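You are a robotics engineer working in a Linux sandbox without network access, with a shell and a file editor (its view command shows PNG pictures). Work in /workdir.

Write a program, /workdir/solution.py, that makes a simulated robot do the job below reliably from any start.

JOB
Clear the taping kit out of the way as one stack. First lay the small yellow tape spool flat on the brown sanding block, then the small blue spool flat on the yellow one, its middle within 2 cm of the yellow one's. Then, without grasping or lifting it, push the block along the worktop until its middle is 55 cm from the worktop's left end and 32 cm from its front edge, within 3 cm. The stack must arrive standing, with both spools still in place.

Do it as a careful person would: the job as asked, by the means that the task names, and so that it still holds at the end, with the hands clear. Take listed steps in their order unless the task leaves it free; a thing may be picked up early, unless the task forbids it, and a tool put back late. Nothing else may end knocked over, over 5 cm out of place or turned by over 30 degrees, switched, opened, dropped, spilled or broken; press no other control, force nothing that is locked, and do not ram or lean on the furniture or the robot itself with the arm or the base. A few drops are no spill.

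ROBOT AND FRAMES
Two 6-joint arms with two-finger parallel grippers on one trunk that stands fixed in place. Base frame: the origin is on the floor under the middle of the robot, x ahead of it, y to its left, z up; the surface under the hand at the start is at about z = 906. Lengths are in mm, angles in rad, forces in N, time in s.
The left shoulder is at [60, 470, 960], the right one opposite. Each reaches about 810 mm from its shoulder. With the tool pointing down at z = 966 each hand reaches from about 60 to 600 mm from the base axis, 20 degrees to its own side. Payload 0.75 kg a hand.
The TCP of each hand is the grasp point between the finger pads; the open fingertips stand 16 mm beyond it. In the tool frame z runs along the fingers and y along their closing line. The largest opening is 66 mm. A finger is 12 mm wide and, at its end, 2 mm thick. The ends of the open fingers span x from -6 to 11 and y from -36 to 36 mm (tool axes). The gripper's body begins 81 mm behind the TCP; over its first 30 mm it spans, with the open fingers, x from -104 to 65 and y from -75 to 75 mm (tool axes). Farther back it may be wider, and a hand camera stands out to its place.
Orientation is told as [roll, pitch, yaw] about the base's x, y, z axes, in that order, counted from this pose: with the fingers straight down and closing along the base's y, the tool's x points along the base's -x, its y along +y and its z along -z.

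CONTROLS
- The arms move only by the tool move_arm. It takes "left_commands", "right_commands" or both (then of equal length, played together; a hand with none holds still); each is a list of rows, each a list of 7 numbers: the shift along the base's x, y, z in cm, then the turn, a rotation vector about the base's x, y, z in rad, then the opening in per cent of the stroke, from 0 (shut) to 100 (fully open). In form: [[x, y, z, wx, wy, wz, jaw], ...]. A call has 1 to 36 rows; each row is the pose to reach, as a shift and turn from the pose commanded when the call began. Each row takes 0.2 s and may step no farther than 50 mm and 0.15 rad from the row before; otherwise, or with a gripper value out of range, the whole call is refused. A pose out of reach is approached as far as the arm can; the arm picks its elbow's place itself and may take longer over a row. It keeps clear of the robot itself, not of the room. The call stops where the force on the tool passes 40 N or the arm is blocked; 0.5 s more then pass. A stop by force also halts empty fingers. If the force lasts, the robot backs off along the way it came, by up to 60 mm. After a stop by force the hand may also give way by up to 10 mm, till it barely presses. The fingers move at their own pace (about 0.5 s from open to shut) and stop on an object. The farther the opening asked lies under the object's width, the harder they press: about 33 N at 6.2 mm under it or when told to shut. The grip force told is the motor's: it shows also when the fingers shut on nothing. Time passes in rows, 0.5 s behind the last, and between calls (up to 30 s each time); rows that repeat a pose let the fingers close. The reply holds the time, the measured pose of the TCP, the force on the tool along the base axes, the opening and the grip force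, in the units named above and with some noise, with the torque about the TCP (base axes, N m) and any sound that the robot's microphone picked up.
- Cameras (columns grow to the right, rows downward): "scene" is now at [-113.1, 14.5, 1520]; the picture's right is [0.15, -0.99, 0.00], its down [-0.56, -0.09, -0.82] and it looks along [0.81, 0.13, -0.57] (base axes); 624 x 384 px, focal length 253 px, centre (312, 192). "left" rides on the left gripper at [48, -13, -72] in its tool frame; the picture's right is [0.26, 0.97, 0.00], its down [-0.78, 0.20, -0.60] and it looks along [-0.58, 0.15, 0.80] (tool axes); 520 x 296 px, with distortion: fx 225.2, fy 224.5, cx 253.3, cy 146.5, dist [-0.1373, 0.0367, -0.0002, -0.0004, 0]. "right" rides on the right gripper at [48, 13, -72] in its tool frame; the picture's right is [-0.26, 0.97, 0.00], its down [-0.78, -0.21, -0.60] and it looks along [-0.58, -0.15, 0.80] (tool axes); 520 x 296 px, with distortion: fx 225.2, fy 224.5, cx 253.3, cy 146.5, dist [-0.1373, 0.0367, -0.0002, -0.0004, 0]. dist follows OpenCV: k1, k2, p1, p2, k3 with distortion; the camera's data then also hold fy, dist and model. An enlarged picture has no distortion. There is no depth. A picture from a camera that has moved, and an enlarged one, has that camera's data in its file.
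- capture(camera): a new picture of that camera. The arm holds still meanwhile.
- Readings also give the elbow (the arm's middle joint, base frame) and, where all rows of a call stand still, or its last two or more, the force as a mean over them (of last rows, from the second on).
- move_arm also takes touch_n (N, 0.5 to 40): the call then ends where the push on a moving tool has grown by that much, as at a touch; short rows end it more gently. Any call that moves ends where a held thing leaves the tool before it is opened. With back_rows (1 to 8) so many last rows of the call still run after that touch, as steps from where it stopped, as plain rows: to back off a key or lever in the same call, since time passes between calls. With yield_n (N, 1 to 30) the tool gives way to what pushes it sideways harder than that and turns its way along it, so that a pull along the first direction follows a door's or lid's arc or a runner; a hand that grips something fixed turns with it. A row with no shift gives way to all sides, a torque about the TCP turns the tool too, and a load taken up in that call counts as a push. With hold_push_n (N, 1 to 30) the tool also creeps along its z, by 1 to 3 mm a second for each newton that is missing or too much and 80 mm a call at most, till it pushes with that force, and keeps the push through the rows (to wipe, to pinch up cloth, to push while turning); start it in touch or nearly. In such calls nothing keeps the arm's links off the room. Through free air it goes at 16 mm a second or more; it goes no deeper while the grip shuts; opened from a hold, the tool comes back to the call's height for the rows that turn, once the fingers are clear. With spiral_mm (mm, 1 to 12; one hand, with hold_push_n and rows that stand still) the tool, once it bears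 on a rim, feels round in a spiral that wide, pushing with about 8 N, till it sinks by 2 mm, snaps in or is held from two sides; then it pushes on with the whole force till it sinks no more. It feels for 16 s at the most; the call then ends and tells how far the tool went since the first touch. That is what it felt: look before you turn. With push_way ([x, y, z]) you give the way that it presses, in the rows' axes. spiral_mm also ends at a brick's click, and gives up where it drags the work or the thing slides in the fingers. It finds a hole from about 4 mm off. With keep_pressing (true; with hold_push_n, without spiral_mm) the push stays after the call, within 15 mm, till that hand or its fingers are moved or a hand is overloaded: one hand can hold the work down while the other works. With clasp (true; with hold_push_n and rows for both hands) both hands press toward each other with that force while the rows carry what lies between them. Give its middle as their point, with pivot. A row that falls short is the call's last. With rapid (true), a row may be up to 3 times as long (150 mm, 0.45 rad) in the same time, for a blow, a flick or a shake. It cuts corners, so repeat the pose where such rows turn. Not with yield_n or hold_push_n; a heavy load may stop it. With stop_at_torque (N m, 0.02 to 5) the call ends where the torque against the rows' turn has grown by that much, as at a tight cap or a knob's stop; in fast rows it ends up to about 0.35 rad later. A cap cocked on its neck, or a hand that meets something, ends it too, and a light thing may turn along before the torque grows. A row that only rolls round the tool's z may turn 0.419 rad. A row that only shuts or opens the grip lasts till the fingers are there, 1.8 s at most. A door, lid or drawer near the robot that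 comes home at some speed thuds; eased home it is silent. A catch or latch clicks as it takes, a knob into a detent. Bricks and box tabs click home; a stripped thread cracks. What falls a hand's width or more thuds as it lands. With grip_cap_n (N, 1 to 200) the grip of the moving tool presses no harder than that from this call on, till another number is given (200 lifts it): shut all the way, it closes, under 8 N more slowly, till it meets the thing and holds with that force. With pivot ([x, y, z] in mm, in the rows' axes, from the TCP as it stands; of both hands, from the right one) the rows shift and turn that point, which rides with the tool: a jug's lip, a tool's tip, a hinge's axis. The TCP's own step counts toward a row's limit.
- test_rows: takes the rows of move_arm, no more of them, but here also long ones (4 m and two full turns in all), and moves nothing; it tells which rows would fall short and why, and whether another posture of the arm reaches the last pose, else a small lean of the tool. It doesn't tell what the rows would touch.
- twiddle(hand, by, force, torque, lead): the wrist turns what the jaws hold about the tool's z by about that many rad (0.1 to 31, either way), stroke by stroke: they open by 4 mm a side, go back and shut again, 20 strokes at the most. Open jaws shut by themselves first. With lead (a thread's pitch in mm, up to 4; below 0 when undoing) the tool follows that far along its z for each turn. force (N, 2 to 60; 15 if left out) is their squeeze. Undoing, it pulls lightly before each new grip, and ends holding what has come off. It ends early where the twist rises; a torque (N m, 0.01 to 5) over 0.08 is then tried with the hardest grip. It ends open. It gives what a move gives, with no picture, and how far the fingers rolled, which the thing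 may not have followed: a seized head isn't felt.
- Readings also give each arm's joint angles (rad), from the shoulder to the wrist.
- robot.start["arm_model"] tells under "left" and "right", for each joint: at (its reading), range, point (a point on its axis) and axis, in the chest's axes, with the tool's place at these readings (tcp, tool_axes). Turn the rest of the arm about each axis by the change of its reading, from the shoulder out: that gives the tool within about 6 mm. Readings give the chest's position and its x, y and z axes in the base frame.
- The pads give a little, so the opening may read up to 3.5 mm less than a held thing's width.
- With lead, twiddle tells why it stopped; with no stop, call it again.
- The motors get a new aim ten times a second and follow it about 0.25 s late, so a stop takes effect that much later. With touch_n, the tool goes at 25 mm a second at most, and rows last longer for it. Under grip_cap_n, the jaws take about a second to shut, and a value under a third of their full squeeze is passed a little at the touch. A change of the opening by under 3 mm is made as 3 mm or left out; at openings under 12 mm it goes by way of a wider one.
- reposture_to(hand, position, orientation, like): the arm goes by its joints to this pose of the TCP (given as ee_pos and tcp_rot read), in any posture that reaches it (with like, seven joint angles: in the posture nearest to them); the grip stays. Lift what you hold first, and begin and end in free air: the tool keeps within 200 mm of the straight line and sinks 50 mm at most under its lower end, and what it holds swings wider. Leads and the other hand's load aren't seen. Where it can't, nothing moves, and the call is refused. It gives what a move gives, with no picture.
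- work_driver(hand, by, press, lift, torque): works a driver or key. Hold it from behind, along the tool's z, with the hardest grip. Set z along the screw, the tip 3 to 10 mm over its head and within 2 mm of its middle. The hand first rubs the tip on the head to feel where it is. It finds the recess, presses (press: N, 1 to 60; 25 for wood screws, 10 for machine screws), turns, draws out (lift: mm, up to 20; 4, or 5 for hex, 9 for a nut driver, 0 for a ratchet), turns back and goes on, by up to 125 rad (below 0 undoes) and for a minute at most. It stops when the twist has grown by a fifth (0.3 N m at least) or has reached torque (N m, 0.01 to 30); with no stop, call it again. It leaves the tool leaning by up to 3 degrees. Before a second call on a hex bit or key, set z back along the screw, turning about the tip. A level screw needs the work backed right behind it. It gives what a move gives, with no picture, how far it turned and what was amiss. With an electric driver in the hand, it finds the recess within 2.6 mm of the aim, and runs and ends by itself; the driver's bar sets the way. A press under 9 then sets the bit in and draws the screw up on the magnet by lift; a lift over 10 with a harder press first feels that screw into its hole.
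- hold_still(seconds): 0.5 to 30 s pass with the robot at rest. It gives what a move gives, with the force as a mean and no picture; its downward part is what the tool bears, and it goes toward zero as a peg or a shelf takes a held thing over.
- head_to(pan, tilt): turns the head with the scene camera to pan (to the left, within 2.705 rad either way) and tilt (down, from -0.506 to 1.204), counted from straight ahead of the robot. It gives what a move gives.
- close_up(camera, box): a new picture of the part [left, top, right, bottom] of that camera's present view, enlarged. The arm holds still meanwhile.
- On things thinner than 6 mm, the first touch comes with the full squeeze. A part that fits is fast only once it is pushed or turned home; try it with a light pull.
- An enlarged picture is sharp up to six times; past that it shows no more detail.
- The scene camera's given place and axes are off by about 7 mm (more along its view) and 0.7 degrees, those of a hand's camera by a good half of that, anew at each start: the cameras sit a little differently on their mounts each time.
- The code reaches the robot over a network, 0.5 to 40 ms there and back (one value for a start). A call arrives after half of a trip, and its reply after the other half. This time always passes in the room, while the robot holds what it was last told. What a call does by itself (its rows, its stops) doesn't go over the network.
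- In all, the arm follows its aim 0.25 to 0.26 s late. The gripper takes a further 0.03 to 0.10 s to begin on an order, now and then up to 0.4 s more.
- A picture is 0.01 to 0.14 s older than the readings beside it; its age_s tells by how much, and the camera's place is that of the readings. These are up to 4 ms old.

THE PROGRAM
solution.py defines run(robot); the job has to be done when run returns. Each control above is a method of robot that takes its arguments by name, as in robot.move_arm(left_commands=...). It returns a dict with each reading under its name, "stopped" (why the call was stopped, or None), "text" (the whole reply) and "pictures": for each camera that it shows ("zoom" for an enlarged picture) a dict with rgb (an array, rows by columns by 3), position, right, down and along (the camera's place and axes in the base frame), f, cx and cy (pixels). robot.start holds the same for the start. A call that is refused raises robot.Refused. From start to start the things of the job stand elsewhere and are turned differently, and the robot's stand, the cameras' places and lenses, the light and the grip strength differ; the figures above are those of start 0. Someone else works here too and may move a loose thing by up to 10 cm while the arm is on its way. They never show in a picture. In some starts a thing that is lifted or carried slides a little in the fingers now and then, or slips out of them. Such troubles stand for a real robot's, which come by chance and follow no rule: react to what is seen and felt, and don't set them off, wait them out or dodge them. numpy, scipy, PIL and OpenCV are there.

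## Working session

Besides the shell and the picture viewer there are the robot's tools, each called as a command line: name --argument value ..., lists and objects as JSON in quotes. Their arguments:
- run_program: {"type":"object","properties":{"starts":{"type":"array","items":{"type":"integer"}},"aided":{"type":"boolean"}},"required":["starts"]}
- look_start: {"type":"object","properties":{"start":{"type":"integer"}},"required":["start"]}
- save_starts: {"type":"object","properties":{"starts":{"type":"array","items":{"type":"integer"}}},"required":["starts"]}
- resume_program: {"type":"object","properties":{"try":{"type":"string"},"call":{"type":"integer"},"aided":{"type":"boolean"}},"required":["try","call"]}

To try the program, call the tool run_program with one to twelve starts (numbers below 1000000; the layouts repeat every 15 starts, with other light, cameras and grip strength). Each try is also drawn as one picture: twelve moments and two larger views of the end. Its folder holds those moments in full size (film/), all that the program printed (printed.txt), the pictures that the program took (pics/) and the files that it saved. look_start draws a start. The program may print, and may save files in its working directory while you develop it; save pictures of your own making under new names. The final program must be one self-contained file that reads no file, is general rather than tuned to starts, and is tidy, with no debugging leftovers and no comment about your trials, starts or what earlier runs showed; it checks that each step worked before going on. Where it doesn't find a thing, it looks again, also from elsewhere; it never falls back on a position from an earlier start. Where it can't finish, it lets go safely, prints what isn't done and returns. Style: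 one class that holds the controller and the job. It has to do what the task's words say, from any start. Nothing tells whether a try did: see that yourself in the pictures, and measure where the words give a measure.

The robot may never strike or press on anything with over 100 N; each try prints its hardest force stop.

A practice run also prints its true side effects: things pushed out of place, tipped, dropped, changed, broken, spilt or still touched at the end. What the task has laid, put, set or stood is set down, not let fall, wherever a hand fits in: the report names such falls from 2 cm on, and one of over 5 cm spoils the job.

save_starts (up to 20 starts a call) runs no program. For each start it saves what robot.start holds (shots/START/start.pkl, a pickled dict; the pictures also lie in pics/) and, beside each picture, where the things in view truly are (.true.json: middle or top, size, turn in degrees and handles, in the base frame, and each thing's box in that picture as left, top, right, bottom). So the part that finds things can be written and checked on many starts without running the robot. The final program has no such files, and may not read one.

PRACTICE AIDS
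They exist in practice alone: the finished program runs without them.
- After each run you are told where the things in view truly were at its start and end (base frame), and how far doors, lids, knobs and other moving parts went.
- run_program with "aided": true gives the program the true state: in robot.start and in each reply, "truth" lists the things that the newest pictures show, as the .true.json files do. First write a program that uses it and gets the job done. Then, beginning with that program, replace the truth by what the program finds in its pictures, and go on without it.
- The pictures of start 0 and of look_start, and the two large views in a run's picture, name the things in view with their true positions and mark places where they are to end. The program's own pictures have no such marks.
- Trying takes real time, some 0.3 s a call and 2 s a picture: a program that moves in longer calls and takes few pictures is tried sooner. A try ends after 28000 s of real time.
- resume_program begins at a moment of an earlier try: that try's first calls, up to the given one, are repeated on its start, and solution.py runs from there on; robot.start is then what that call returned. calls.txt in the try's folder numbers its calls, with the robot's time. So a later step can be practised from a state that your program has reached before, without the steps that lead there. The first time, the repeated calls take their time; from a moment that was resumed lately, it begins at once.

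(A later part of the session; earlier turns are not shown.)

View /workdir/runs/002_start9/pics/000_scene.png

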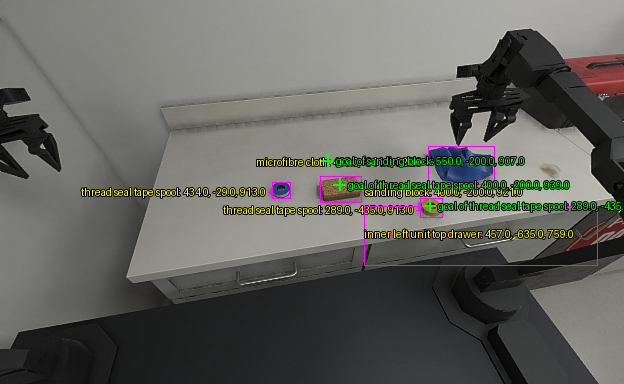

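View /workdir/runs/003_start4/pics/000_scene.png

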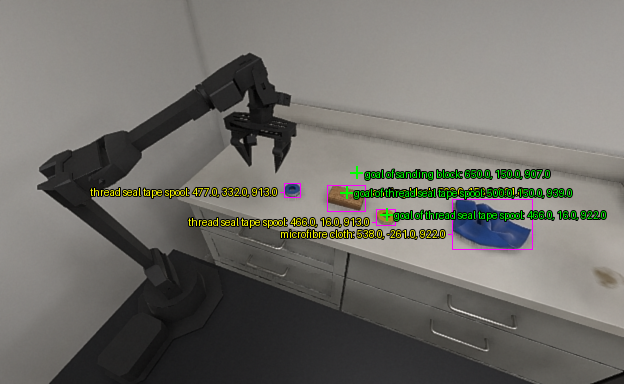

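```bash
cd /workdir; cat > solution.py <<'E'
import numpy as np, pickle, time
from scipy.spatial.transform import Rotation as Rot
LOG=[]
def run(robot):
    st={'r':robot.start}
    def rec(tag,r):
        LOG.append((tag,r)); st['r']=r
        print(tag,'t',r.get('time_s'),'stop',r['stopped'],'pics',list(r.get('pictures',{})),'L',r.get('left_ee_pos'),r.get('left_tcp_rot'),r.get('left_wrist_force'),r.get('left_opening'))
        return r
    def mv(h,d,w=(0,0,0),jaw=100,step=30,hold=0,**kw):
        d=np.array(d,float);w=np.array(w,float)
        n=int(max(1,np.ceil(np.linalg.norm(d)/step),np.ceil(np.linalg.norm(w)/0.12)))
        rows=[list(d*k/n/10)+list(w*k/n)+[jaw] for k in range(1,n+1)]
        rows+= [rows[-1]]*hold
        return rec(f'mv {h} {d.round(1)}',robot.move_arm(**{h+'_commands':rows},**kw))
    rec('start',robot.start)
    r=mv('right',np.array([300,-470,1160])-robot.start['right_ee_pos'])
    print(r['text']); print(r.keys())
    r=rec('cap',robot.capture(camera='scene')); print(r['text']); print(r.keys())
    T=robot.start['truth']; print(T)
    things=T['things'] if isinstance(T,dict) else T
    sp=[t for t in things if 'spool' in t['name']]
    blue=np.array(sp[1]['centre'])
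    r=rec('zoom',robot.close_up(camera='scene',box=[240,210,344,274])); print(r['text']); print({k:v for k,v in r['pictures']['zoom'].items() if k!='rgb'})
    r=rec('zoom',robot.close_up(camera='scene',box=[360,260,412,292]))
    r=rec('zoom',robot.close_up(camera='scene',box=[60,160,268,288]))
    p=np.array(robot.start['left_ee_pos'])
    tgt=blue+[0,0,150]
    r=mv('left',tgt-p)
    rec('cap',robot.capture(camera='left'))
    for dz in (50,40,20):
        mv('left',[0,0,-dz]); rec('cap',robot.capture(camera='left'))
    rec('zoom',robot.close_up(camera='left',box=[130,40,390,188]))
    rec('cap',robot.capture(camera='scene'))
    for d in ([3,0,0],[3,0,0],[3,0,0],[-3,0,0],[-3,0,0],[-3,0,0],[0,3,0],[0,3,0],[0,3,0],[0,-3,0],[0,-3,0],[0,-3,0],[0,0,3],[0,0,3],[0,0,3]):
        mv('left',d); rec('cap',robot.capture(camera='left'))
    mv('left',[0,0,60]); rec('cap',robot.capture(camera='left'))
    mv('left',[0,0,0],jaw=50); rec('cap',robot.capture(camera='left'))
    mv('left',[0,0,0],jaw=0); rec('cap',robot.capture(camera='left'))
    pickle.dump(LOG,open('log.pkl','wb'))
E
```

```text
(no output)
```

run_program --starts '[0]' --aided true

```text
start 0: the program ran to its end; ended at 24 s after 51 calls; force stops 0; side effects: none; picture: runs/004_start0/film.png
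truly, at the start (base frame, mm): thread seal tape spool middle [371.0, -124.0, 913.0], turned -45.0 degrees; sanding block middle [450.0, 150.0, 921.0], turned -90.0 degrees; thread seal tape spool middle [533.0, 278.0, 913.0], turned 135.0 degrees; microfibre cloth middle [488.0, -261.0, 922.0], its own corners [[532.0, -189.0, 909.0], [570.0, -284.0, 913.0], [506.0, -381.0, 922.0], [478.0, -215.0, 931.0]], 43% lying open; far left unit top drawer middle [516.0, 391.0, 759.0], slid to 0.0 (shut 0.0, open 420.0)
truly, at the end (base frame, mm): thread seal tape spool middle [371.0, -124.0, 913.0], turned -45.0 degrees; sanding block middle [450.0, 150.0, 921.0], turned -90.0 degrees; thread seal tape spool middle [533.0, 280.0, 913.0], turned 136.0 degrees; far left unit top drawer middle [516.0, 391.0, 759.0], slid to 0.0 (shut 0.0, open 420.0); microfibre cloth middle [488.0, -261.0, 922.0], its own corners [[532.0, -189.0, 909.0], [570.0, -284.0, 913.0], [506.0, -381.0, 922.0], [478.0, -215.0, 931.0]], 43% lying open
truly, parts that move: far left unit top drawer slides from 0 (shut) to 420 (open) mm: 0 at the start, 0 to 0 on the way, 0 at the end; tool box left catch turns from 0 (shut) to 100 (open) degrees: 0 at the start, 0 to 0 on the way, 0 at the end; far left unit second drawer slides from 0 (shut) to 420 (open) mm: 0 at the start, 0 to 0 on the way, 0 at the end
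.002] [11.0, -4.3, 6.3] 65.9
cap t None stop None pics ['left'] L None None None None
mv left [-3.  0.  0.] t 12.3 stop None pics [] L [535.0, 279.6, 944.8] [0.01, 0.019, -0.002] [17.5, -6.1, 4.5] 65.9
cap t None stop None pics ['left'] L None None None None
mv left [-3.  0.  0.] t 13.1 stop None pics [] L [532.5, 280.0, 939.9] [0.014, 0.028, -0.001] [22.0, -8.7, 2.7] 65.9
cap t None stop None pics ['left'] L None None None None
mv left [0. 3. 0.] t 13.9 stop None pics [] L [531.2, 280.8, 936.6] [0.016, 0.035, -0.002] [23.4, -10.3, 2.4] 65.9
cap t None stop None pics ['left'] L None None None None
mv left [0. 3. 0.] t 14.7 stop None pics [] L [531.0, 283.4, 934.9] [0.017, 0.039, -0.002] [18.6, -8.3, -0.2] 65.9
cap t None stop None pics ['left'] L None None None None
mv left [0. 3. 0.] t 15.5 stop None pics [] L [531.4, 286.3, 935.1] [0.016, 0.039, -0.002] [25.0, -10.0, 2.6] 65.9
cap t None stop None pics ['left'] L None None None None
mv left [ 0. -3.  0.] t 16.3 stop None pics [] L [531.2, 286.5, 935.5] [0.016, 0.039, -0.002] [8.9, -3.4, -3.5] 65.9
cap t None stop None pics ['left'] L None None None None
mv left [ 0. -3.  0.] t 17.1 stop None pics [] L [530.2, 284.5, 935.7] [0.016, 0.037, -0.002] [-1.2, 0.4, -6.5] 65.9
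cap t None stop None pics ['left'] L None None None None
mv left [ 0. -3.  0.] t 17.9 stop None pics [] L [530.0, 281.5, 937.4] [0.015, 0.035, -0.002] [-7.1, 4.2, -7.3] 65.9
cap t None stop None pics ['left'] L None None None None
mv left [0. 0. 3.] t 18.6 stop None pics [] L [529.5, 281.0, 939.4] [0.015, 0.035, -0.002] [-8.2, 3.4, -6.8] 65.9
cap t None stop None pics ['left'] L None None None None
mv left [0. 0. 3.] t 19.4 stop None pics [] L [530.3, 281.0, 943.6] [0.015, 0.035, -0.002] [-8.3, 4.0, -8.0] 65.9
cap t None stop None pics ['left'] L None None None None
mv left [0. 0. 3.] t 20.2 stop None pics [] L [529.5, 280.9, 944.5] [0.016, 0.036, -0.002] [-7.6, 4.3, -8.0] 65.9
cap t None stop None pics ['left'] L None None None None
mv left [ 0.  0. 60.] t 21.2 stop None pics [] L [532.5, 279.7, 1014.0] [0.009, 0.019, 0.0] [-18.5, 7.2, -9.1] 65.9
cap t None stop None pics ['left'] L None None None None
mv left [0. 0. 0.] t 22.2 stop None pics [] L [532.6, 279.6, 1015.6] [0.007, 0.017, -0.002] [7.4, -2.5, 4.0] 33.1
cap t None stop None pics ['left'] L None None None None
mv left [0. 0. 0.] t 23.6 stop None pics [] L [532.1, 279.4, 1015.8] [0.007, 0.019, -0.001] [-12.0, 4.8, -5.7] 0.0
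cap t None stop None pics ['left'] L None None None None
```

```bash
cd /workdir/runs/004_start0; ls . pics | head -60; cut -c1-420 printed.txt | head -75
```

```text
.:
calls.txt
film
film.png
log.pkl
pics
printed.txt
solution.py

pics:
000_left.json
000_left.png
000_right.json
000_right.png
000_scene.json
000_scene.png
002_scene.json
002_scene.png
003_zoom.json
003_zoom.png
004_zoom.json
004_zoom.png
005_zoom.json
005_zoom.png
007_left.json
007_left.png
009_left.json
009_left.png
011_left.json
011_left.png
013_left.json
013_left.png
014_zoom.json
014_zoom.png
015_scene.json
015_scene.png
017_left.json
017_left.png
019_left.json
019_left.png
021_left.json
021_left.png
023_left.json
023_left.png
025_left.json
025_left.png
027_left.json
027_left.png
030_left.json
030_left.png
032_left.json
032_left.png
034_left.json
034_left.png
036_left.json
036_left.png
038_left.json
038_left.png
040_left.json
040_left.png
start t 0.0 stop None pics ['scene', 'right', 'left'] L [368.8, 282.2, 1087.8] [0.005, 0.009, 0.0] [-1.3, 0.1, -1.2] 65.9
mv right [  13.5 -423.3   74.3] t 3.6 stop None pics [] L [368.9, 282.4, 1087.9] [0.007, 0.007, 0.0] [-0.6, 1.4, -0.1] 65.9
time_s: 3.6
left_ee_pos: [368.9, 282.4, 1087.9]
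left_tcp_rot: [0.007, 0.007, 0.0]
left_wrist_force: [-0.6, 1.4, -0.1]
left_moment: [-0.04, 0.14, -0.03]
left_opening: 65.9
left_gripper_force: 0.0
left_joint angles: [0.546, 0.017, 0.0, 1.457, -0.002, 1.677, 0.545]
left_elbow: [115.0, 436.1, 1259.0]
right_ee_pos: [302.5, -470.5, 1161.1]
right_tcp_rot: [0.005, 0.023, 0.002]
right_wrist_force: [0.5, 1.0, -8.5]
right_moment: [-0.06, -0.32, -0.05]
right_opening: 65.9
right_gripper_force: 0.0
right_joint angles: [-0.007, -0.316, 0.0, 1.557, 0.005, 1.925, -0.007]
right_elbow: [23.1, -470.0, 1263.9]
right joints allow a turn about the tool's z of: [2.967, -2.967]
chest position: [-0.1, -0.1, 959.6]
chest axes: [[1.0, 0.0, 0.0], [0.0, 1.0, 0.0], [0.0, 0.0, 1.0]]
head pan, tilt: [0.154, 0.602]
dict_keys(['stopped', 'text', 'time_s', 'left_ee_pos', 'left_tcp_rot', 'left_wrist_force', 'left_moment', 'left_opening', 'left_gripper_force', 'left_joint angles', 'left_elbow', 'right_ee_pos', 'right_tcp_rot', 'right_wrist_force', 'right_moment', 'right_opening', 'right_gripper_force', 'right_joint angles', 'right_elbow', "right joints allow a turn about the tool's z of", 'chest position', 'chest axes', 'head pan, 
cap t None stop None pics ['scene'] L None None None None
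taken
dict_keys(['stopped', 'text', 'taken', 'truth', 'pictures'])
[{'name': 'thread seal tape spool', 'centre': [371.0, -124.0, 913.0], 'size': [54.0, 54.0, 15.0], 'yaw': -45.0, 'tilt': 0, 'foot_top_z': [906.0, 921.0]}, {'name': 'sanding block', 'centre': [450.0, 150.0, 921.0], 'size': [110.0, 62.0, 30.0], 'yaw': -90.0, 'tilt': 0, 'foot_top_z': [906.0, 936.0]}, {'name': 'thread seal tape spool', 'centre': [533.0, 278.0, 913.0], 'size': [54.0, 54.0, 15.0], 'yaw': 135.0, 'tilt': 0, '
zoom t None stop None pics ['zoom'] L None None None None
6.00 times; it has an f, cx and cy of its own
{'position': array([-113.1,   14.5, 1520. ]), 'right': array([ 0.1522, -0.9884,  0.    ]), 'down': array([-0.5598, -0.0862, -0.8241]), 'along': array([ 0.8145,  0.1254, -0.5664]), 'f': 1517.7, 'cx': 432.0, 'cy': -108.0, 'age_s': 0.032}
zoom t None stop None pics ['zoom'] L None None None None
zoom t None stop None pics ['zoom'] L None None None None
mv left [164.2  -4.2 -24.8] t 5.5 stop None pics [] L [530.0, 276.6, 1062.4] [0.005, 0.009, -0.002] [-27.9, 10.8, -14.8] 65.9
cap t None stop None pics ['left'] L None None None None
mv left [  0.   0. -50.] t 6.5 stop None pics [] L [533.8, 276.4, 995.1] [0.017, 0.038, -0.002] [28.8, -13.2, 6.9] 65.9
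cap t None stop None pics ['left'] L None None None None
mv left [  0.   0. -40.] t 7.5 stop None pics [] L [531.2, 277.1, 955.3] [0.017, 0.038, -0.002] [26.7, -11.6, 2.8] 65.9
cap t None stop None pics ['left'] L None None None None
mv left [  0.   0. -20.] t 8.3 stop None pics [] L [530.7, 277.4, 938.4] [0.016, 0.033, -0.003] [22.5, -9.3, 2.5] 65.9
cap t None stop None pics ['left'] L None None None None
zoom t None stop None pics ['zoom'] L None None None None
cap t None stop None pics ['scene'] L None None None None
mv left [3. 0. 0.] t 9.1 stop None pics [] L [531.1, 278.0, 939.5] [0.016, 0.031, -0.002] [-10.6, 3.1, -8.2] 65.9
cap t None stop None pics ['left'] L None None None None
mv left [3. 0. 0.] t 9.9 stop None pics [] L [534.3, 277.6, 945.5] [0.011, 0.019, -0.002] [-17.0, 5.5, -6.1] 65.9
cap t None stop None pics ['left'] L None None None None
mv left [3. 0. 0.] t 10.7 stop None pics [] L [537.8, 278.0, 951.7] [0.005, 0.007, -0.002] [-24.0, 8.6, -5.5] 65.9
cap t None stop None pics ['left'] L None None None None
mv left [-3.  0.  0.] t 11.5 stop None pics [] L [537.4, 278.7, 950.1] [0.007, 0.011, -0.002] [11.0, -4.3, 6.3] 65.9
cap t None stop None pics ['left'] L None None None None
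mv left [-3.  0.  0.] t 12.3 stop None pics [] L [535.0, 279.6, 944.8] [0.01, 0.019, -0.002] [17.5, -6.1, 4.5] 65.9
cap t None stop None pics ['left'] L None None None None
mv left [-3.  0.  0.] t 13.1 stop None pics [] L [532.5, 280.0, 939.9] [0.014, 0.028, -0.001] [22.0, -8.7, 2.7] 65.9
cap t None stop None pics ['left'] L None None None None
mv left [0. 3. 0.] t 13.9 stop None pics [] L [531.2, 280.8, 936.6] [0.016, 0.035, -0.002] [23.4, -10.3, 2.4] 65.9
cap t None stop None pics ['left'] L None None None None
mv left [0. 3. 0.] t 14.7 stop None pics [] L [531.0, 283.4, 934.9] [0.017, 0.039, -0.002] [18.6, -8.3, -0.2] 65.9
cap t None stop None pics ['left'] L None None None None
mv left [0. 3. 0.] t 15.5 stop None pics [] L [531.4, 286.3, 935.1] [0.016, 0.039, -0.002] [25.0, -10.0, 2.6] 65.9
cap t None stop None pics ['left'] L None None None None
mv left [ 0. -3.  0.] t 16.3 stop None pics [] L [531.2, 286.5, 935.5] [0.016, 0.039, -0.002] [8.9, -3.4, -3.5] 65.9
cap t None stop None pics ['left'] L None None None None
mv left [ 0. -3.  0.] t 17.1 stop None pics [] L [530.2, 284.5, 935.7] [0.016, 0.037, -0.002] [-1.2, 0.4, -6.5] 65.9
cap t None stop None pics ['left'] L None None None None
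mv left [ 0. -3.  0.] t 17.9 stop None pics [] L [530.0, 281.5, 937.4] [0.015, 0.035, -0.002] [-7.1, 4.2, -7.3] 65.9
cap t None stop None pics ['left'] L None None None None
mv left [0. 0. 3.] t 18.6 stop None pics [] L [529.5, 281.0, 939.4] [0.015, 0.035, -0.002] [-8.2, 3.4, -6.8] 65.9
cap t None stop None pics ['left'] L None None None None
mv left [0. 0. 3.] t 19.4 stop None pics [] L [530.3, 281.0, 943.6] [0.015, 0.035, -0.002] [-8.3, 4.0, -8.0] 65.9
cap t None stop None pics ['left'] L None None None None
mv left [0. 0. 3.] t 20.2 stop None pics [] L [529.5, 280.9, 944.5] [0.016, 0.036, -0.002] [-7.6, 4.3, -8.0] 65.9
cap t None stop None pics ['left'] L None None None None
mv left [ 0.  0. 60.] t 21.2 stop None pics [] L [532.5, 279.7, 1014.0] [0.009, 0.019, 0.0] [-18.5, 7.2, -9.1] 65.9
cap t None stop None pics ['left'] L None None None None
```

View /workdir/runs/004_start0/film.png

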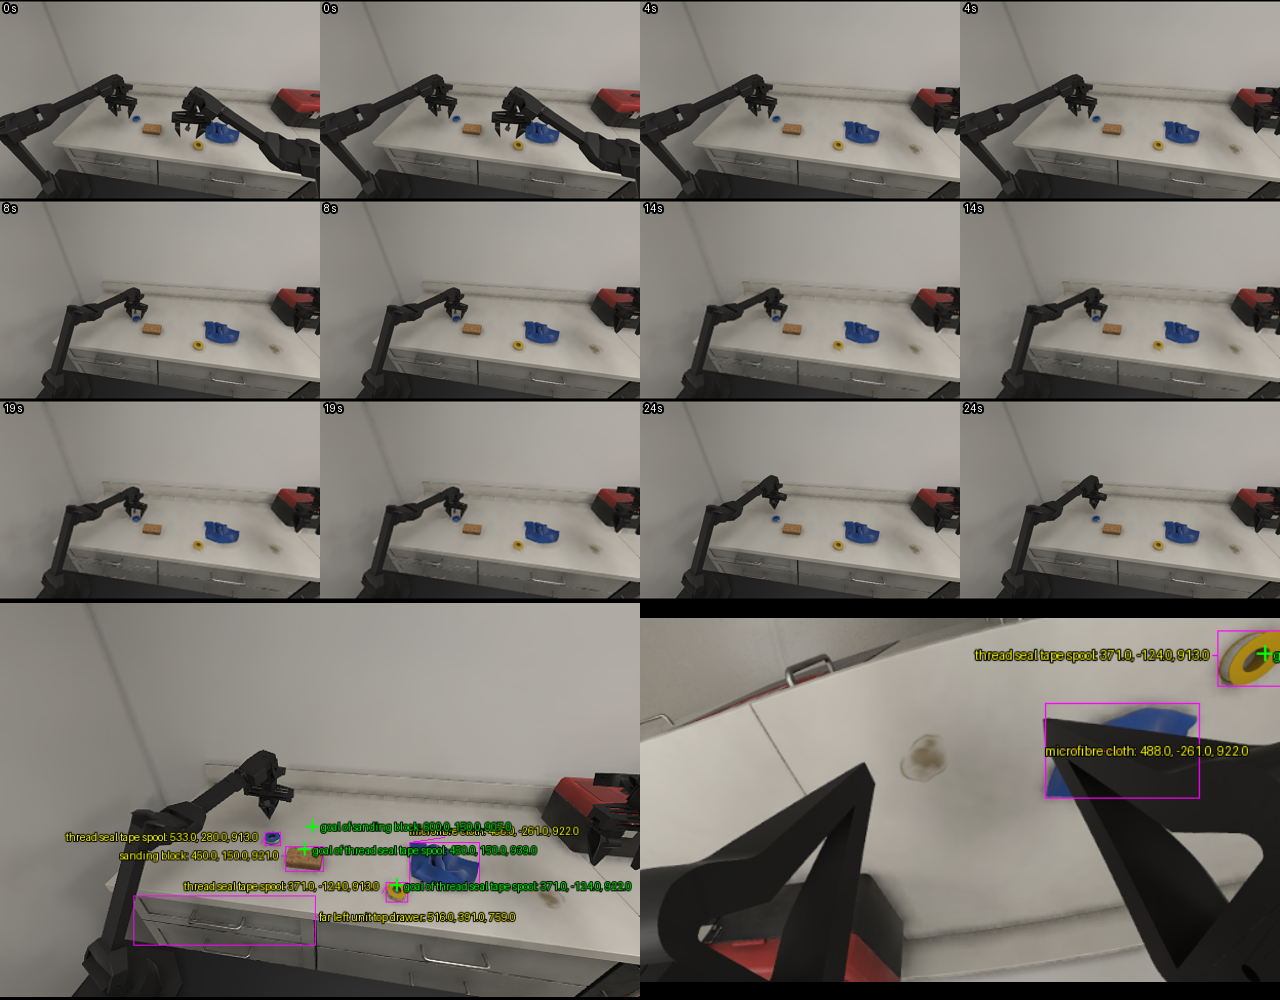

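```bash
cd /workdir; cat > dev/mo.py <<'E'
import sys,numpy as np
from PIL import Image, ImageDraw
def mont(files,out,cols=3,scale=1):
    ims=[Image.open(f).convert('RGB') for f in files]
    w=int(max(i.width for i in ims)*scale);h=int(max(i.height for i in ims)*scale)
    rows=(len(ims)+cols-1)//cols
    W=Image.new('RGB',(w*cols,h*rows))
    for j,(im,f) in enumerate(zip(ims,files)):
        im=im.resize((int(im.width*scale),int(im.height*scale)),Image.LANCZOS)
        ImageDraw.Draw(im).text((3,3),'/'.join(f.split('/')[-3::2]),fill=(255,0,0)); W.paste(im,((j%cols)*w,(j//cols)*h))
    W.save(out)
if __name__=='__main__':
    mont(sys.argv[4:],sys.argv[1],int(sys.argv[2]),float(sys.argv[3]))
E
P=runs/004_start0/pics; python dev/mo.py dev/a.png 2 1 $P/00[345]_zoom.png $P/014_zoom.png; ls $P | tail -14;  python dev/mo.py dev/b.png 3 1 $P/0{07,09,11,13}_left.png $(ls $P/*left.png | tail -2)
```

```text
040_left.json
040_left.png
042_left.json
042_left.png
045_left.json
045_left.png
047_left.json
047_left.png
049_left.json
049_left.png
051_left.json
051_left.png
053_left.json
053_left.png
```

View /workdir/dev/a.png

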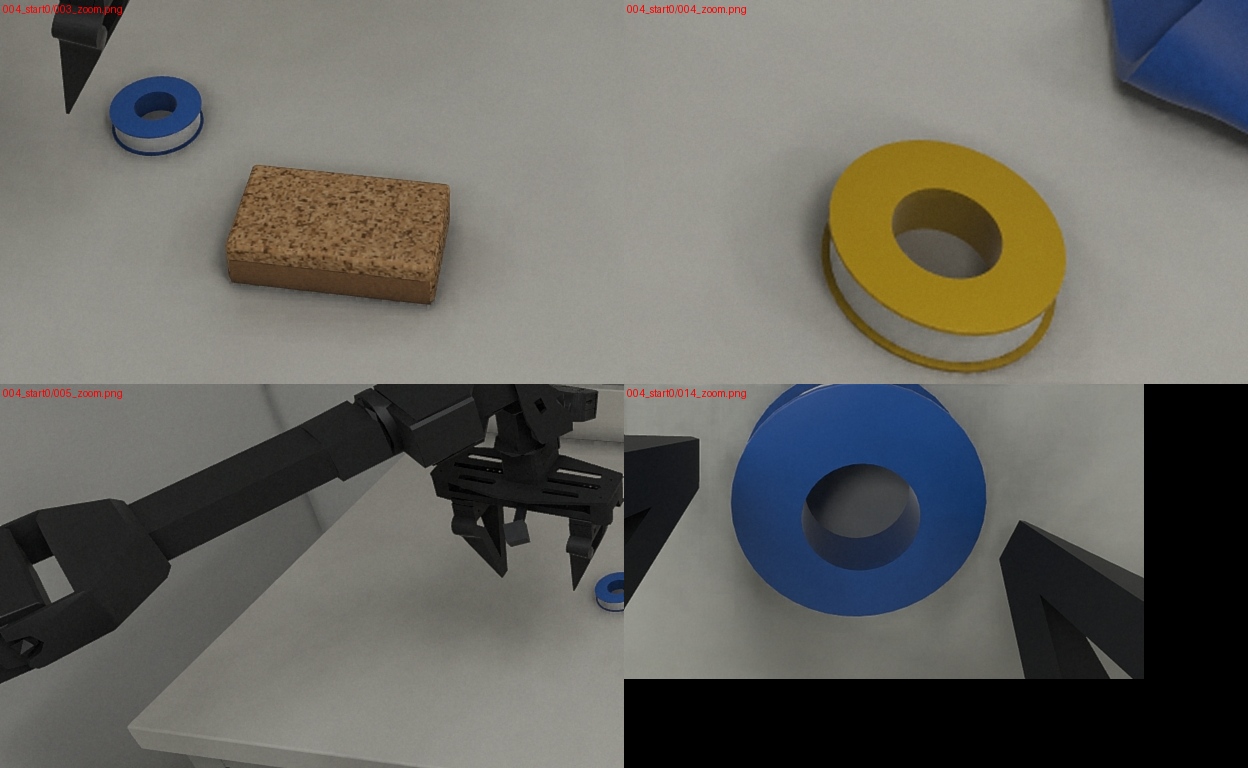

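View /workdir/dev/b.png

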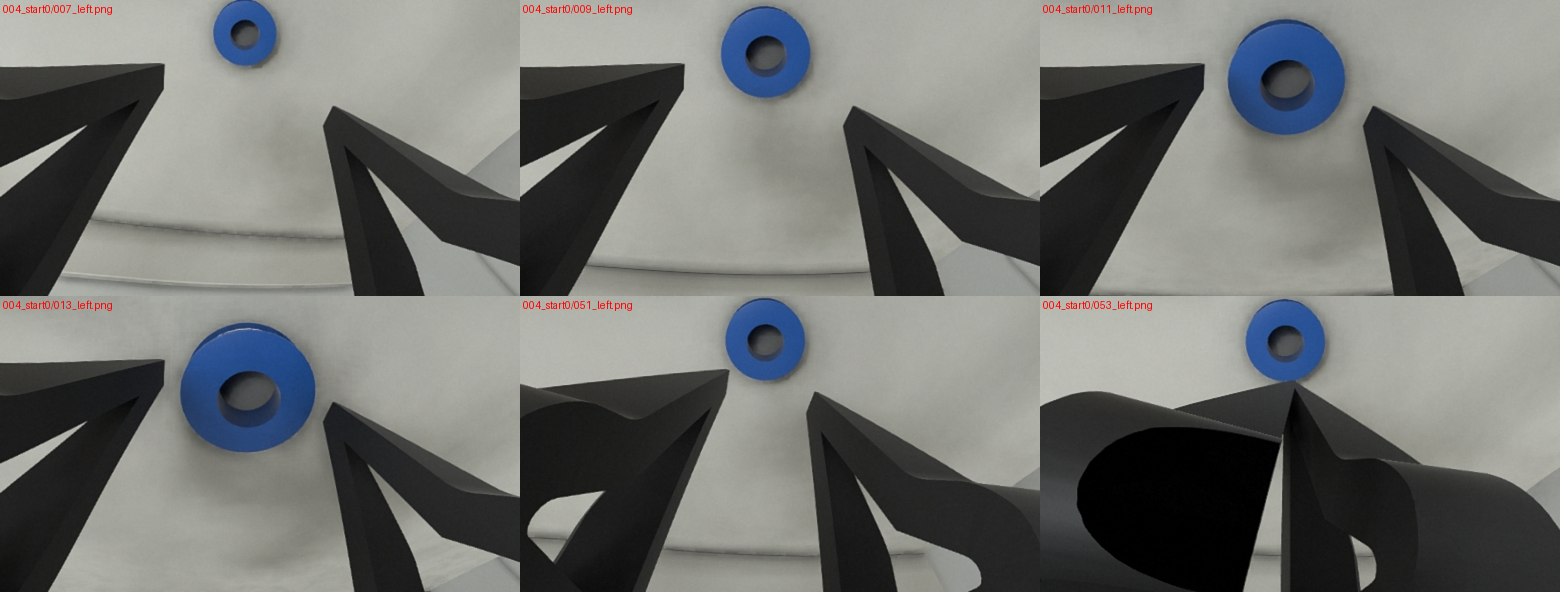

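```bash
cd /workdir; cat > dev/kin.py <<'E'
import numpy as np
from scipy.spatial.transform import Rotation as Rot
DOWN=np.diag([-1.,1.,-1.])
J=[0,1,3,4,5,6]
class Kin:
    def __init__(s,m,chest):
        s.at=np.array(m['at'])[J]; s.pt=np.array(m['point'])[J]+chest; ax=np.array(m['axis'])[J]; s.ax=ax/np.linalg.norm(ax,axis=1)[:,None]
        s.tcp=np.array(m['tcp'])+chest; s.R=Rot.from_matrix(np.array(m['tool_axes']).T).as_matrix(); s.rng=np.array(m['range'])[J]
    def fk(s,q,jac=False):
        R=np.eye(3);t=np.zeros(3);A=[];P=[]
        for a,p,d in zip(s.ax,s.pt,q-s.at):
            A.append(R@a);P.append(R@p+t)
            r=Rot.from_rotvec(a*d).as_matrix()
            t=R@(p-r@p)+t; R=R@r
        p=R@s.tcp+t
        if jac:
            A=np.array(A);P=np.array(P)
            return p,R@s.R,np.vstack([np.cross(A,p-P).T,A.T])
        return p,R@s.R
    def ik(s,p,R,q):
        q=q.copy()
        for _ in range(60):
            pp,RR,Jm=s.fk(q,True)
            e=np.r_[p-pp,200*Rot.from_matrix(R@RR.T).as_rotvec()]
            Jm[3:]*=200
            if np.linalg.norm(e)<0.01: break
            dq=np.linalg.solve(Jm.T@Jm+4*np.eye(6),Jm.T@e)
            q+=dq*min(1,0.3/np.abs(dq).max())
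        return q
def rpy(r): return Rot.from_euler('xyz',r).as_matrix()@DOWN
E
cat > dev/an1.py <<'E'
import pickle,numpy as np,re
from kin import *
np.set_printoptions(precision=1,suppress=True,linewidth=200)
L=pickle.load(open('../runs/004_start0/log.pkl','rb'))
s=L[0][1]; K=Kin(s['arm_model']['left'],np.array([0,0,960.]))
pc=np.array(s['left_ee_pos']); Rc=rpy(s['left_tcp_rot']); q0=np.array(s['left_joint angles'])[J]; qp=q0
for tag,r in L:
    if tag.startswith('mv left'):
        d=np.array([float(x) for x in re.findall(r'-?[\d.]+',tag)]); pc=pc+d
        q=np.array(r['left_joint angles'])[J]; qc=K.ik(pc,Rc,q)
        p,R=K.fk(q)
        print(d,'err',np.array(r['left_ee_pos'])-pc,'fkerr',p-r['left_ee_pos'],'dq',(q-qp)*1000,'qc-q',(qc-q)*1000,r['left_wrist_force'])
        qp=q
E
cd dev; python an1.py
```

```text
[164.2  -4.2 -24.8] err [-3.  -1.4 -0.6] fkerr [-0.3  0.2 -0.3] dq [-155.  617. -844.   -2.  229. -158.] qc-q [ -5.   22.3 -43.5   0.9  20.7  -2.1] [-27.9, 10.8, -14.8]
[  0.   0. -50.] err [  0.8  -1.6 -17.9] fkerr [ 0.1 -0.2 -0.3] dq [  -2.  -21.  267.    0. -215.   -1.] qc-q [ -3.  -31.2  -7.4   1.    7.2  -0.9] [28.8, -13.2, 6.9]
[  0.   0. -40.] err [ -1.8  -0.9 -17.7] fkerr [-0.2  0.3 -0.2] dq [   0.  -14.  157.    0. -141.    0.] qc-q [ -3.  -26.1 -15.6   1.    8.2  -0.7] [26.7, -11.6, 2.8]
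[  0.   0. -20.] err [ -2.3  -0.6 -14.6] fkerr [-0.1  0.1  0. ] dq [  0.  -2.  59.   0. -65.   0.] qc-q [ -3.  -19.3 -16.1   1.    9.9  -0.7] [22.5, -9.3, 2.5]
[3. 0. 0.] err [ -4.9   0.  -13.5] fkerr [ 0.2  0.4 -0.2] dq [-2.  0. -3.  0.  2.  0.] qc-q [ -3.2  -7.5 -33.4   1.   16.4  -2.9] [-10.6, 3.1, -8.2]
[3. 0. 0.] err [-4.7 -0.4 -7.5] fkerr [ 0.2  0.  -0.3] dq [ -1.   0. -20.   0.   7.  -2.] qc-q [ -4.3   4.6 -34.2   0.9  18.1  -3. ] [-17.0, 5.5, -6.1]
[3. 0. 0.] err [-4.2  0.  -1.3] fkerr [0.4 0.3 0. ] dq [ -4.   0. -22.   0.   9.  -4.] qc-q [ -2.5  16.9 -33.5   0.9  18.2  -1.2] [-24.0, 8.6, -5.5]
[-3.  0.  0.] err [-1.6  0.7 -2.9] fkerr [ 0.2 -0.1  0.1] dq [ 0.  0.  5.  0. -2.  0.] qc-q [ -0.3   4.6 -17.2   0.9  11.1   1. ] [11.0, -4.3, 6.3]
[-3.  0.  0.] err [-1.   1.6 -8.2] fkerr [ 0.3 -0.1  0.4] dq [ 0.  0. 17.  0. -7.  0.] qc-q [  1.8  -7.5 -13.4   1.    9.4   3.1] [17.5, -6.1, 4.5]
[-3.  0.  0.] err [ -0.5   2.  -13.1] fkerr [ 0.2 -0.5 -0. ] dq [ 2.  0. 18.  0. -9.  2.] qc-q [  2.  -19.3 -11.1   1.    9.9   3.3] [22.0, -8.7, 2.7]
[0. 3. 0.] err [ -1.8  -0.2 -16.4] fkerr [-0.2 -0.7 -0.3] dq [ 0.  0. 12.  0. -5. -2.] qc-q [ -3.4 -24.  -15.    0.9  11.5  -0.1] [23.4, -10.3, 2.4]
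[0. 3. 0.] err [ -2.   -0.6 -18.1] fkerr [-0.5 -0.3 -0.2] dq [-5. -2.  9.  0. -3. -5.] qc-q [ -3.9 -26.6 -16.1   0.9  11.2  -0.5] [18.6, -8.3, -0.2]
[0. 3. 0.] err [ -1.6  -0.7 -17.9] fkerr [0.  0.2 0.1] dq [-7. -2.  2.  0.  0. -5.] qc-q [ -2.3 -29.1 -10.4   0.8   8.   -1. ] [25.0, -10.0, 2.6]
[ 0. -3.  0.] err [ -1.8   2.5 -17.5] fkerr [ 0.   0.1 -0.1] dq [ 0. -1.  1.  0.  0.  0.] qc-q [  3.1 -23.6 -19.1   0.9  11.2   4.5] [8.9, -3.4, -3.5]
[ 0. -3.  0.] err [ -2.8   3.5 -17.3] fkerr [ 0.1 -0.3 -0.3] dq [5. 0. 0. 0. 0. 4.] qc-q [  3.6 -19.  -27.    0.9  14.5   5.9] [-1.2, 0.4, -6.5]
[ 0. -3.  0.] err [ -3.    3.5 -15.6] fkerr [-0.1  0.2 -0.1] dq [ 5. -2. -3.  0.  1.  6.] qc-q [  4.  -12.3 -32.1   1.   16.9   5.3] [-7.1, 4.2, -7.3]
[0. 0. 3.] err [ -3.5   3.  -16.6] fkerr [-0.1 -0.2 -0. ] dq [ 2.  0. -7.  0.  9.  0.] qc-q [  2.  -13.3 -33.3   1.   17.1   5.3] [-8.2, 3.4, -6.8]
[0. 0. 3.] err [ -2.7   3.  -15.4] fkerr [-0.1 -0.5 -0.1] dq [  0.   0. -14.   0.  12.   0.] qc-q [  2.  -14.3 -27.7   1.   14.5   5.3] [-8.3, 4.0, -8.0]
[0. 0. 3.] err [ -3.5   2.9 -17.5] fkerr [ 0.2 -0.2 -0.4] dq [ 0.  0. -2.  0.  5.  0.] qc-q [  2.  -15.1 -34.3   1.   18.9   5.3] [-7.6, 4.3, -8.0]
[ 0.  0. 60.] err [-0.5  1.7 -8. ] fkerr [-0.2 -0.1 -0.1] dq [   0.   -2. -230.    0.  213.    2.] qc-q [  2.    0.2 -27.8   1.   16.1   3.1] [-18.5, 7.2, -9.1]
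[0. 0. 0.] err [-0.4  1.6 -6.4] fkerr [-0.1 -0.5  0.4] dq [ 0.  0. -7.  2.  4.  0.] qc-q [  2.    0.2 -20.8  -1.   12.1   3.1] [7.4, -2.5, 4.0]
[0. 0. 0.] err [-0.9  1.4 -6.2] fkerr [-0.1 -0.5  0.2] dq [0. 0. 0. 2. 2. 0.] qc-q [  2.    0.2 -20.8  -3.   10.1   3.1] [-12.0, 4.8, -5.7]
```

```bash
cd /workdir; (cat dev/kin.py; cat <<'E'
import pickle
LOG=[]
def toolR(yaw,pitch): return Rot.from_euler('z',yaw).as_matrix()@Rot.from_euler('y',-pitch).as_matrix()@DOWN
def run(robot):
    s=robot.start; st={'r':s}
    K={h:Kin(s['arm_model'][h],np.array([0,0,960.])) for h in('left','right')}
    cmd={h:(np.array(s[h+'_ee_pos']),rpy(s[h+'_tcp_rot'])) for h in K}
    SH={'left':np.array([60,470.]),'right':np.array([60,-470.])}
    LOG.append(('start',s,None))
    def go(h,p,R,jaw=100,step=25):
        p0,R0=cmd[h]; d=np.array(p,float)-p0; w=Rot.from_matrix(R@R0.T).as_rotvec()
        n=int(min(36,max(2,np.ceil(np.linalg.norm(d)/step),np.ceil(np.linalg.norm(w)/0.1))))
        rows=[list(d*k/n/10)+list(w*k/n)+[jaw] for k in range(1,n+1)]
        r=robot.move_arm(**{h+'_commands':rows}); cmd[h]=(np.array(p,float),R); st['r']=r
        if r['stopped']: print('STOP',r['stopped'])
        LOG.append(('move',r,(h,cmd[h])))
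    def cap(c,tag=''):
        r=robot.capture(camera=c); LOG.append(('cap',r,(c,tag,st['r']))); return r['pictures'][c]
    def zoom(pic,P,z,tag):
        v=np.array(P)-pic['position']; u=pic['cx']+pic['f']*v@pic['right']/(v@pic['along']); w=pic['cy']+pic['f']*v@pic['down']/(v@pic['along'])
        W,H=624/z,384/z; l=np.clip(u-W/2,0,624-W); t=np.clip(w-H/2,0,384-H)
        r=robot.close_up(camera='scene',box=[float(l),float(t),float(l+W),float(t+H)]); LOG.append(('zoom',r,('scene',tag,st['r'])))
    T=s['truth']; sp=[t for t in T if 'spool' in t['name']]; blk=np.array([t for t in T if 'block' in t['name']][0]['centre'])
    for h,sg in(('left',1),('right',-1)):
        go(h,[230,sg*470,1130],DOWN)
    for pan,tilt in ((np.arctan2(blk[1]+150,blk[0]+120),0.8),):
        r=robot.head_to(pan=float(pan),tilt=tilt); st['r']=r
        pic=cap('scene','survey'); T=LOG[-1][1]['truth']; sp=[t for t in T if 'spool' in t['name']]
        zoom(pic,blk,5,'block'); zoom(pic,sp[0]['centre'],6,'yellow'); zoom(pic,sp[1]['centre'],6,'blue')
    rng=np.random.default_rng(1)
    for name,c in (('yellow',sp[0]['centre']),('blue',sp[1]['centre']),('block',blk)):
        c=np.array(c); dd={h:np.linalg.norm(c[:2]-SH[h]) for h in K}
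        for h in K:
            if dd[h]>690: continue
            for pitch in ([0.5] if dd[h]>560 else [0.1,0.5]):
                v=c[:2]-SH[h]; R=toolR(np.arctan2(v[1],v[0]),pitch)
                top=c+[0,0,15 if name=='block' else 8]
                if cmd[h][0][2]<1030: go(h,cmd[h][0]*[1,1,0]+[0,0,1040],cmd[h][1])
                for back in (130,90,55):
                    p=top-R[:,2]*back+R[:,0]*(15 if back>100 else 0)
                    go(h,p,R); cap(h,name)
                for k in range(4):
                    go(h,top-R[:,2]*90+rng.uniform(-25,25,3),R)
                    if k==3: cap(h,name)
                go(h,top-R[:,2]*130,R)
            go(h,[230,470*(1 if h=='left' else -1),1130],DOWN)
    pickle.dump(LOG,open('log.pkl','wb'))
E
) > solution.py
```

```text
(no output)
```

run_program --starts '[0,1,4,9,10,12]' --aided true

```text
start 0: the program ran to its end; ended at 92 s after 95 calls; force stops 0; side effects: none; picture: runs/005_start0/film.png
truly, at the start (base frame, mm): thread seal tape spool middle [371.0, -124.0, 913.0], turned -45.0 degrees; sanding block middle [450.0, 150.0, 921.0], turned -90.0 degrees; thread seal tape spool middle [533.0, 278.0, 913.0], turned 135.0 degrees; microfibre cloth middle [488.0, -261.0, 922.0], its own corners [[532.0, -189.0, 909.0], [570.0, -284.0, 913.0], [506.0, -381.0, 922.0], [478.0, -215.0, 931.0]], 43% lying open; far left unit top drawer middle [516.0, 391.0, 759.0], slid to 0.0 (shut 0.0, open 420.0)
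truly, at the end (base frame, mm): thread seal tape spool middle [371.0, -124.0, 913.0], turned -45.0 degrees; sanding block middle [450.0, 150.0, 921.0], turned -90.0 degrees; thread seal tape spool middle [533.0, 278.0, 913.0], turned 135.0 degrees; microfibre cloth middle [488.0, -261.0, 922.0], its own corners [[532.0, -189.0, 909.0], [570.0, -284.0, 913.0], [506.0, -381.0, 922.0], [478.0, -215.0, 931.0]], 43% lying open
truly, parts that move: far left unit top drawer slides from 0 (shut) to 420 (open) mm: 0 at the start, 0 to 0 on the way, 0 at the end; inner left unit top drawer slides from 0 (shut) to 420 (open) mm: 0 at the start, 0 to 0 on the way, 0 at the end; far left unit second drawer slides from 0 (shut) to 420 (open) mm: 0 at the start, 0 to 0 on the way, 0 at the end

start 1: the program ran to its end; ended at 107 s after 108 calls; force stops 0; side effects: none; picture: runs/005_start1/film.png
truly, at the start (base frame, mm): thread seal tape spool middle [305.0, -216.0, 913.0], turned 35.0 degrees; sanding block middle [400.0, -100.0, 921.0], turned -90.0 degrees; thread seal tape spool middle [402.0, 110.0, 913.0], turned -60.0 degrees; far left unit top drawer middle [466.0, 141.0, 759.0], slid to 0.0 (shut 0.0, open 420.0); microfibre cloth middle [438.0, -511.0, 922.0], its own corners [[482.0, -439.0, 909.0], [520.0, -534.0, 913.0], [456.0, -631.0, 922.0], [428.0, -465.0, 931.0]], 43% lying open
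truly, at the end (base frame, mm): thread seal tape spool middle [305.0, -216.0, 913.0], turned 35.0 degrees; sanding block middle [400.0, -100.0, 921.0], turned -90.0 degrees; thread seal tape spool middle [402.0, 110.0, 913.0], turned -60.0 degrees; microfibre cloth middle [438.0, -511.0, 922.0], its own corners [[482.0, -439.0, 909.0], [520.0, -534.0, 913.0], [456.0, -631.0, 922.0], [428.0, -465.0, 931.0]], 43% lying open; inner left unit top drawer middle [457.0, -535.0, 759.0], slid to 0.0 (shut 0.0, open 420.0)
truly, parts that move: far left unit top drawer slides from 0 (shut) to 420 (open) mm: 0 at the start, 0 to 0 on the way, 0 at the end; inner left unit top drawer slides from 0 (shut) to 420 (open) mm: 0 at the start, 0 to 0 on the way, 0 at the end; far left unit second drawer slides from 0 (shut) to 420 (open) mm: 0 at the start, 0 to 0 on the way, 0 at the end

start 4: the program ran to its end; ended at 79 s after 83 calls; force stops 0; side effects: none; picture: runs/005_start4/film.png
truly, at the start (base frame, mm): thread seal tape spool middle [466.0, 16.0, 913.0], turned -140.0 degrees; sanding block middle [500.0, 150.0, 921.0], turned -90.0 degrees; thread seal tape spool middle [477.0, 332.0, 913.0], turned -114.0 degrees; microfibre cloth middle [538.0, -261.0, 922.0], its own corners [[582.0, -189.0, 909.0], [620.0, -284.0, 913.0], [556.0, -381.0, 922.0], [528.0, -215.0, 931.0]], 43% lying open
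truly, at the end (base frame, mm): thread seal tape spool middle [466.0, 16.0, 913.0], turned -140.0 degrees; sanding block middle [500.0, 151.0, 921.0], turned -90.0 degrees; thread seal tape spool middle [477.0, 332.0, 913.0], turned -114.0 degrees; microfibre cloth middle [538.0, -261.0, 922.0], its own corners [[582.0, -189.0, 909.0], [620.0, -284.0, 913.0], [556.0, -381.0, 922.0], [528.0, -215.0, 931.0]], 43% lying open
truly, parts that move: far left unit top drawer slides from 0 (shut) to 420 (open) mm: 0 at the start, 0 to 0 on the way, 0 at the end; inner left unit top drawer slides from 0 (shut) to 420 (open) mm: 0 at the start, 0 to 0 on the way, 0 at the end; far left unit second drawer slides from 0 (shut) to 420 (open) mm: 0 at the start, 0 to 0 on the way, 0 at the end

start 9: the program ran to its end; ended at 73 s after 83 calls; force stops 0; side effects: none; picture: runs/005_start9/film.png
truly, at the start (base frame, mm): thread seal tape spool middle [289.0, -435.0, 913.0], turned 37.0 degrees; sanding block middle [400.0, -200.0, 921.0], turned -90.0 degrees; thread seal tape spool middle [434.0, -29.0, 913.0], turned 78.0 degrees; microfibre cloth middle [438.0, -611.0, 922.0], its own corners [[482.0, -539.0, 909.0], [520.0, -634.0, 913.0], [456.0, -731.0, 922.0], [428.0, -565.0, 931.0]], 43% lying open; inner left unit top drawer middle [457.0, -635.0, 759.0], slid to 0.0 (shut 0.0, open 420.0)
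truly, at the end (base frame, mm): thread seal tape spool middle [289.0, -435.0, 913.0], turned 37.0 degrees; sanding block middle [479.0, -219.0, 921.0], turned -91.0 degrees; thread seal tape spool middle [434.0, -29.0, 913.0], turned 78.0 degrees; microfibre cloth middle [438.0, -611.0, 922.0], its own corners [[482.0, -539.0, 909.0], [520.0, -634.0, 913.0], [456.0, -731.0, 922.0], [428.0, -565.0, 931.0]], 43% lying open
truly, parts that move: inner left unit top drawer slides from 0 (shut) to 420 (open) mm: 0 at the start, 0 to 0 on the way, 0 at the end; far left unit top drawer slides from 0 (shut) to 420 (open) mm: 0 at the start, 0 to 0 on the way, 0 at the end; far left unit second drawer slides from 0 (shut) to 420 (open) mm: 0 at the start, 0 to 0 on the way, 0 at the end

start 10: the program ran to its end; ended at 106 s after 108 calls; force stops 0; side effects: none; picture: runs/005_start10/film.png
truly, at the start (base frame, mm): thread seal tape spool middle [461.0, -113.0, 913.0], turned -152.0 degrees; sanding block middle [400.0, 100.0, 921.0], turned -90.0 degrees; thread seal tape spool middle [281.0, 158.0, 913.0], turned -149.0 degrees; far left unit top drawer middle [466.0, 341.0, 759.0], slid to 0.0 (shut 0.0, open 420.0); microfibre cloth middle [438.0, -311.0, 922.0], its own corners [[482.0, -239.0, 909.0], [520.0, -334.0, 913.0], [456.0, -431.0, 922.0], [428.0, -265.0, 931.0]], 43% lying open; tool box lid middle [658.0, -950.0, 1073.0], turned to -0.0 degrees (shut 0.0, open 105.0); tool box middle [660.0, -950.0, 967.0], turned -90.0 degrees
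truly, at the end (base frame, mm): thread seal tape spool middle [461.0, -113.0, 913.0], turned -152.0 degrees; sanding block middle [400.0, 100.0, 921.0], turned -90.0 degrees; thread seal tape spool middle [281.0, 158.0, 913.0], turned -149.0 degrees; microfibre cloth middle [438.0, -311.0, 922.0], its own corners [[482.0, -239.0, 909.0], [520.0, -334.0, 913.0], [456.0, -431.0, 922.0], [428.0, -265.0, 931.0]], 43% lying open
truly, parts that move: far left unit top drawer slides from 0 (shut) to 420 (open) mm: 0 at the start, 0 to 0 on the way, 0 at the end; tool box lid turns from 0 (shut) to 105 (open) degrees: -0 at the start, -0 to -0 on the way, -0 at the end; inner left unit top drawer slides from 0 (shut) to 420 (open) mm: 0 at the start, 0 to 0 on the way, 0 at the end

start 12: the program ran to its end; ended at 88 s after 95 calls; force stops 0; side effects: none; picture: runs/005_start12/film.png
truly, at the start (base frame, mm): thread seal tape spool middle [425.0, -99.0, 913.0], turned -98.0 degrees; sanding block middle [450.0, 150.0, 921.0], turned -90.0 degrees; thread seal tape spool middle [382.0, 338.0, 913.0], turned 154.0 degrees; microfibre cloth middle [488.0, -261.0, 922.0], its own corners [[532.0, -189.0, 909.0], [570.0, -284.0, 913.0], [506.0, -381.0, 922.0], [478.0, -215.0, 931.0]], 43% lying open; far left unit top drawer middle [516.0, 391.0, 759.0], slid to 0.0 (shut 0.0, open 420.0)
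truly, at the end (base frame, mm): thread seal tape spool middle [425.0, -99.0, 913.0], turned -98.0 degrees; sanding block middle [450.0, 150.0, 921.0], turned -90.0 degrees; thread seal tape spool middle [382.0, 338.0, 913.0], turned 154.0 degrees; microfibre cloth middle [488.0, -261.0, 922.0], its own corners [[532.0, -189.0, 909.0], [570.0, -284.0, 913.0], [506.0, -381.0, 922.0], [478.0, -215.0, 931.0]], 43% lying open
truly, parts that move: far left unit top drawer slides from 0 (shut) to 420 (open) mm: 0 at the start, 0 to 0 on the way, 0 at the end; inner left unit top drawer slides from 0 (shut) to 420 (open) mm: 0 at the start, 0 to 0 on the way, 0 at the end; far left unit second drawer slides from 0 (shut) to 420 (open) mm: 0 at the start, 0 to 0 on the way, 0 at the end
```

```bash
cd /workdir; python - <<'E'
import pickle
L=pickle.load(open('runs/005_start9/log.pkl','rb'))
prev=None
for k,r,x in L:
    b=[t['centre'] for t in r.get('truth',[]) if 'block' in t['name']]
    if b and b[0]!=prev:
        rr=r if k in('move','start') else x[2]
        print(k,rr.get('time_s'),b[0],'L',rr['left_ee_pos'],'R',rr['right_ee_pos']); prev=b[0]
E
ls runs/005_start9/pics | grep png | head -8; python dev/mo.py dev/a.png 3 1 runs/005_start*/pics/004_scene.png
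```

```text
start 0.0 [400.0, -200.0, 921.0] L [396.4, 470.2, 1117.4] R [321.5, -481.9, 1122.7]
move 66.4 [479.0, -219.0, 921.0] L [231.2, 469.7, 1133.9] R [355.9, -251.1, 1018.7]
000_left.png
000_right.png
000_scene.png
004_scene.png
005_zoom.png
006_zoom.png
007_zoom.png
009_right.png
```

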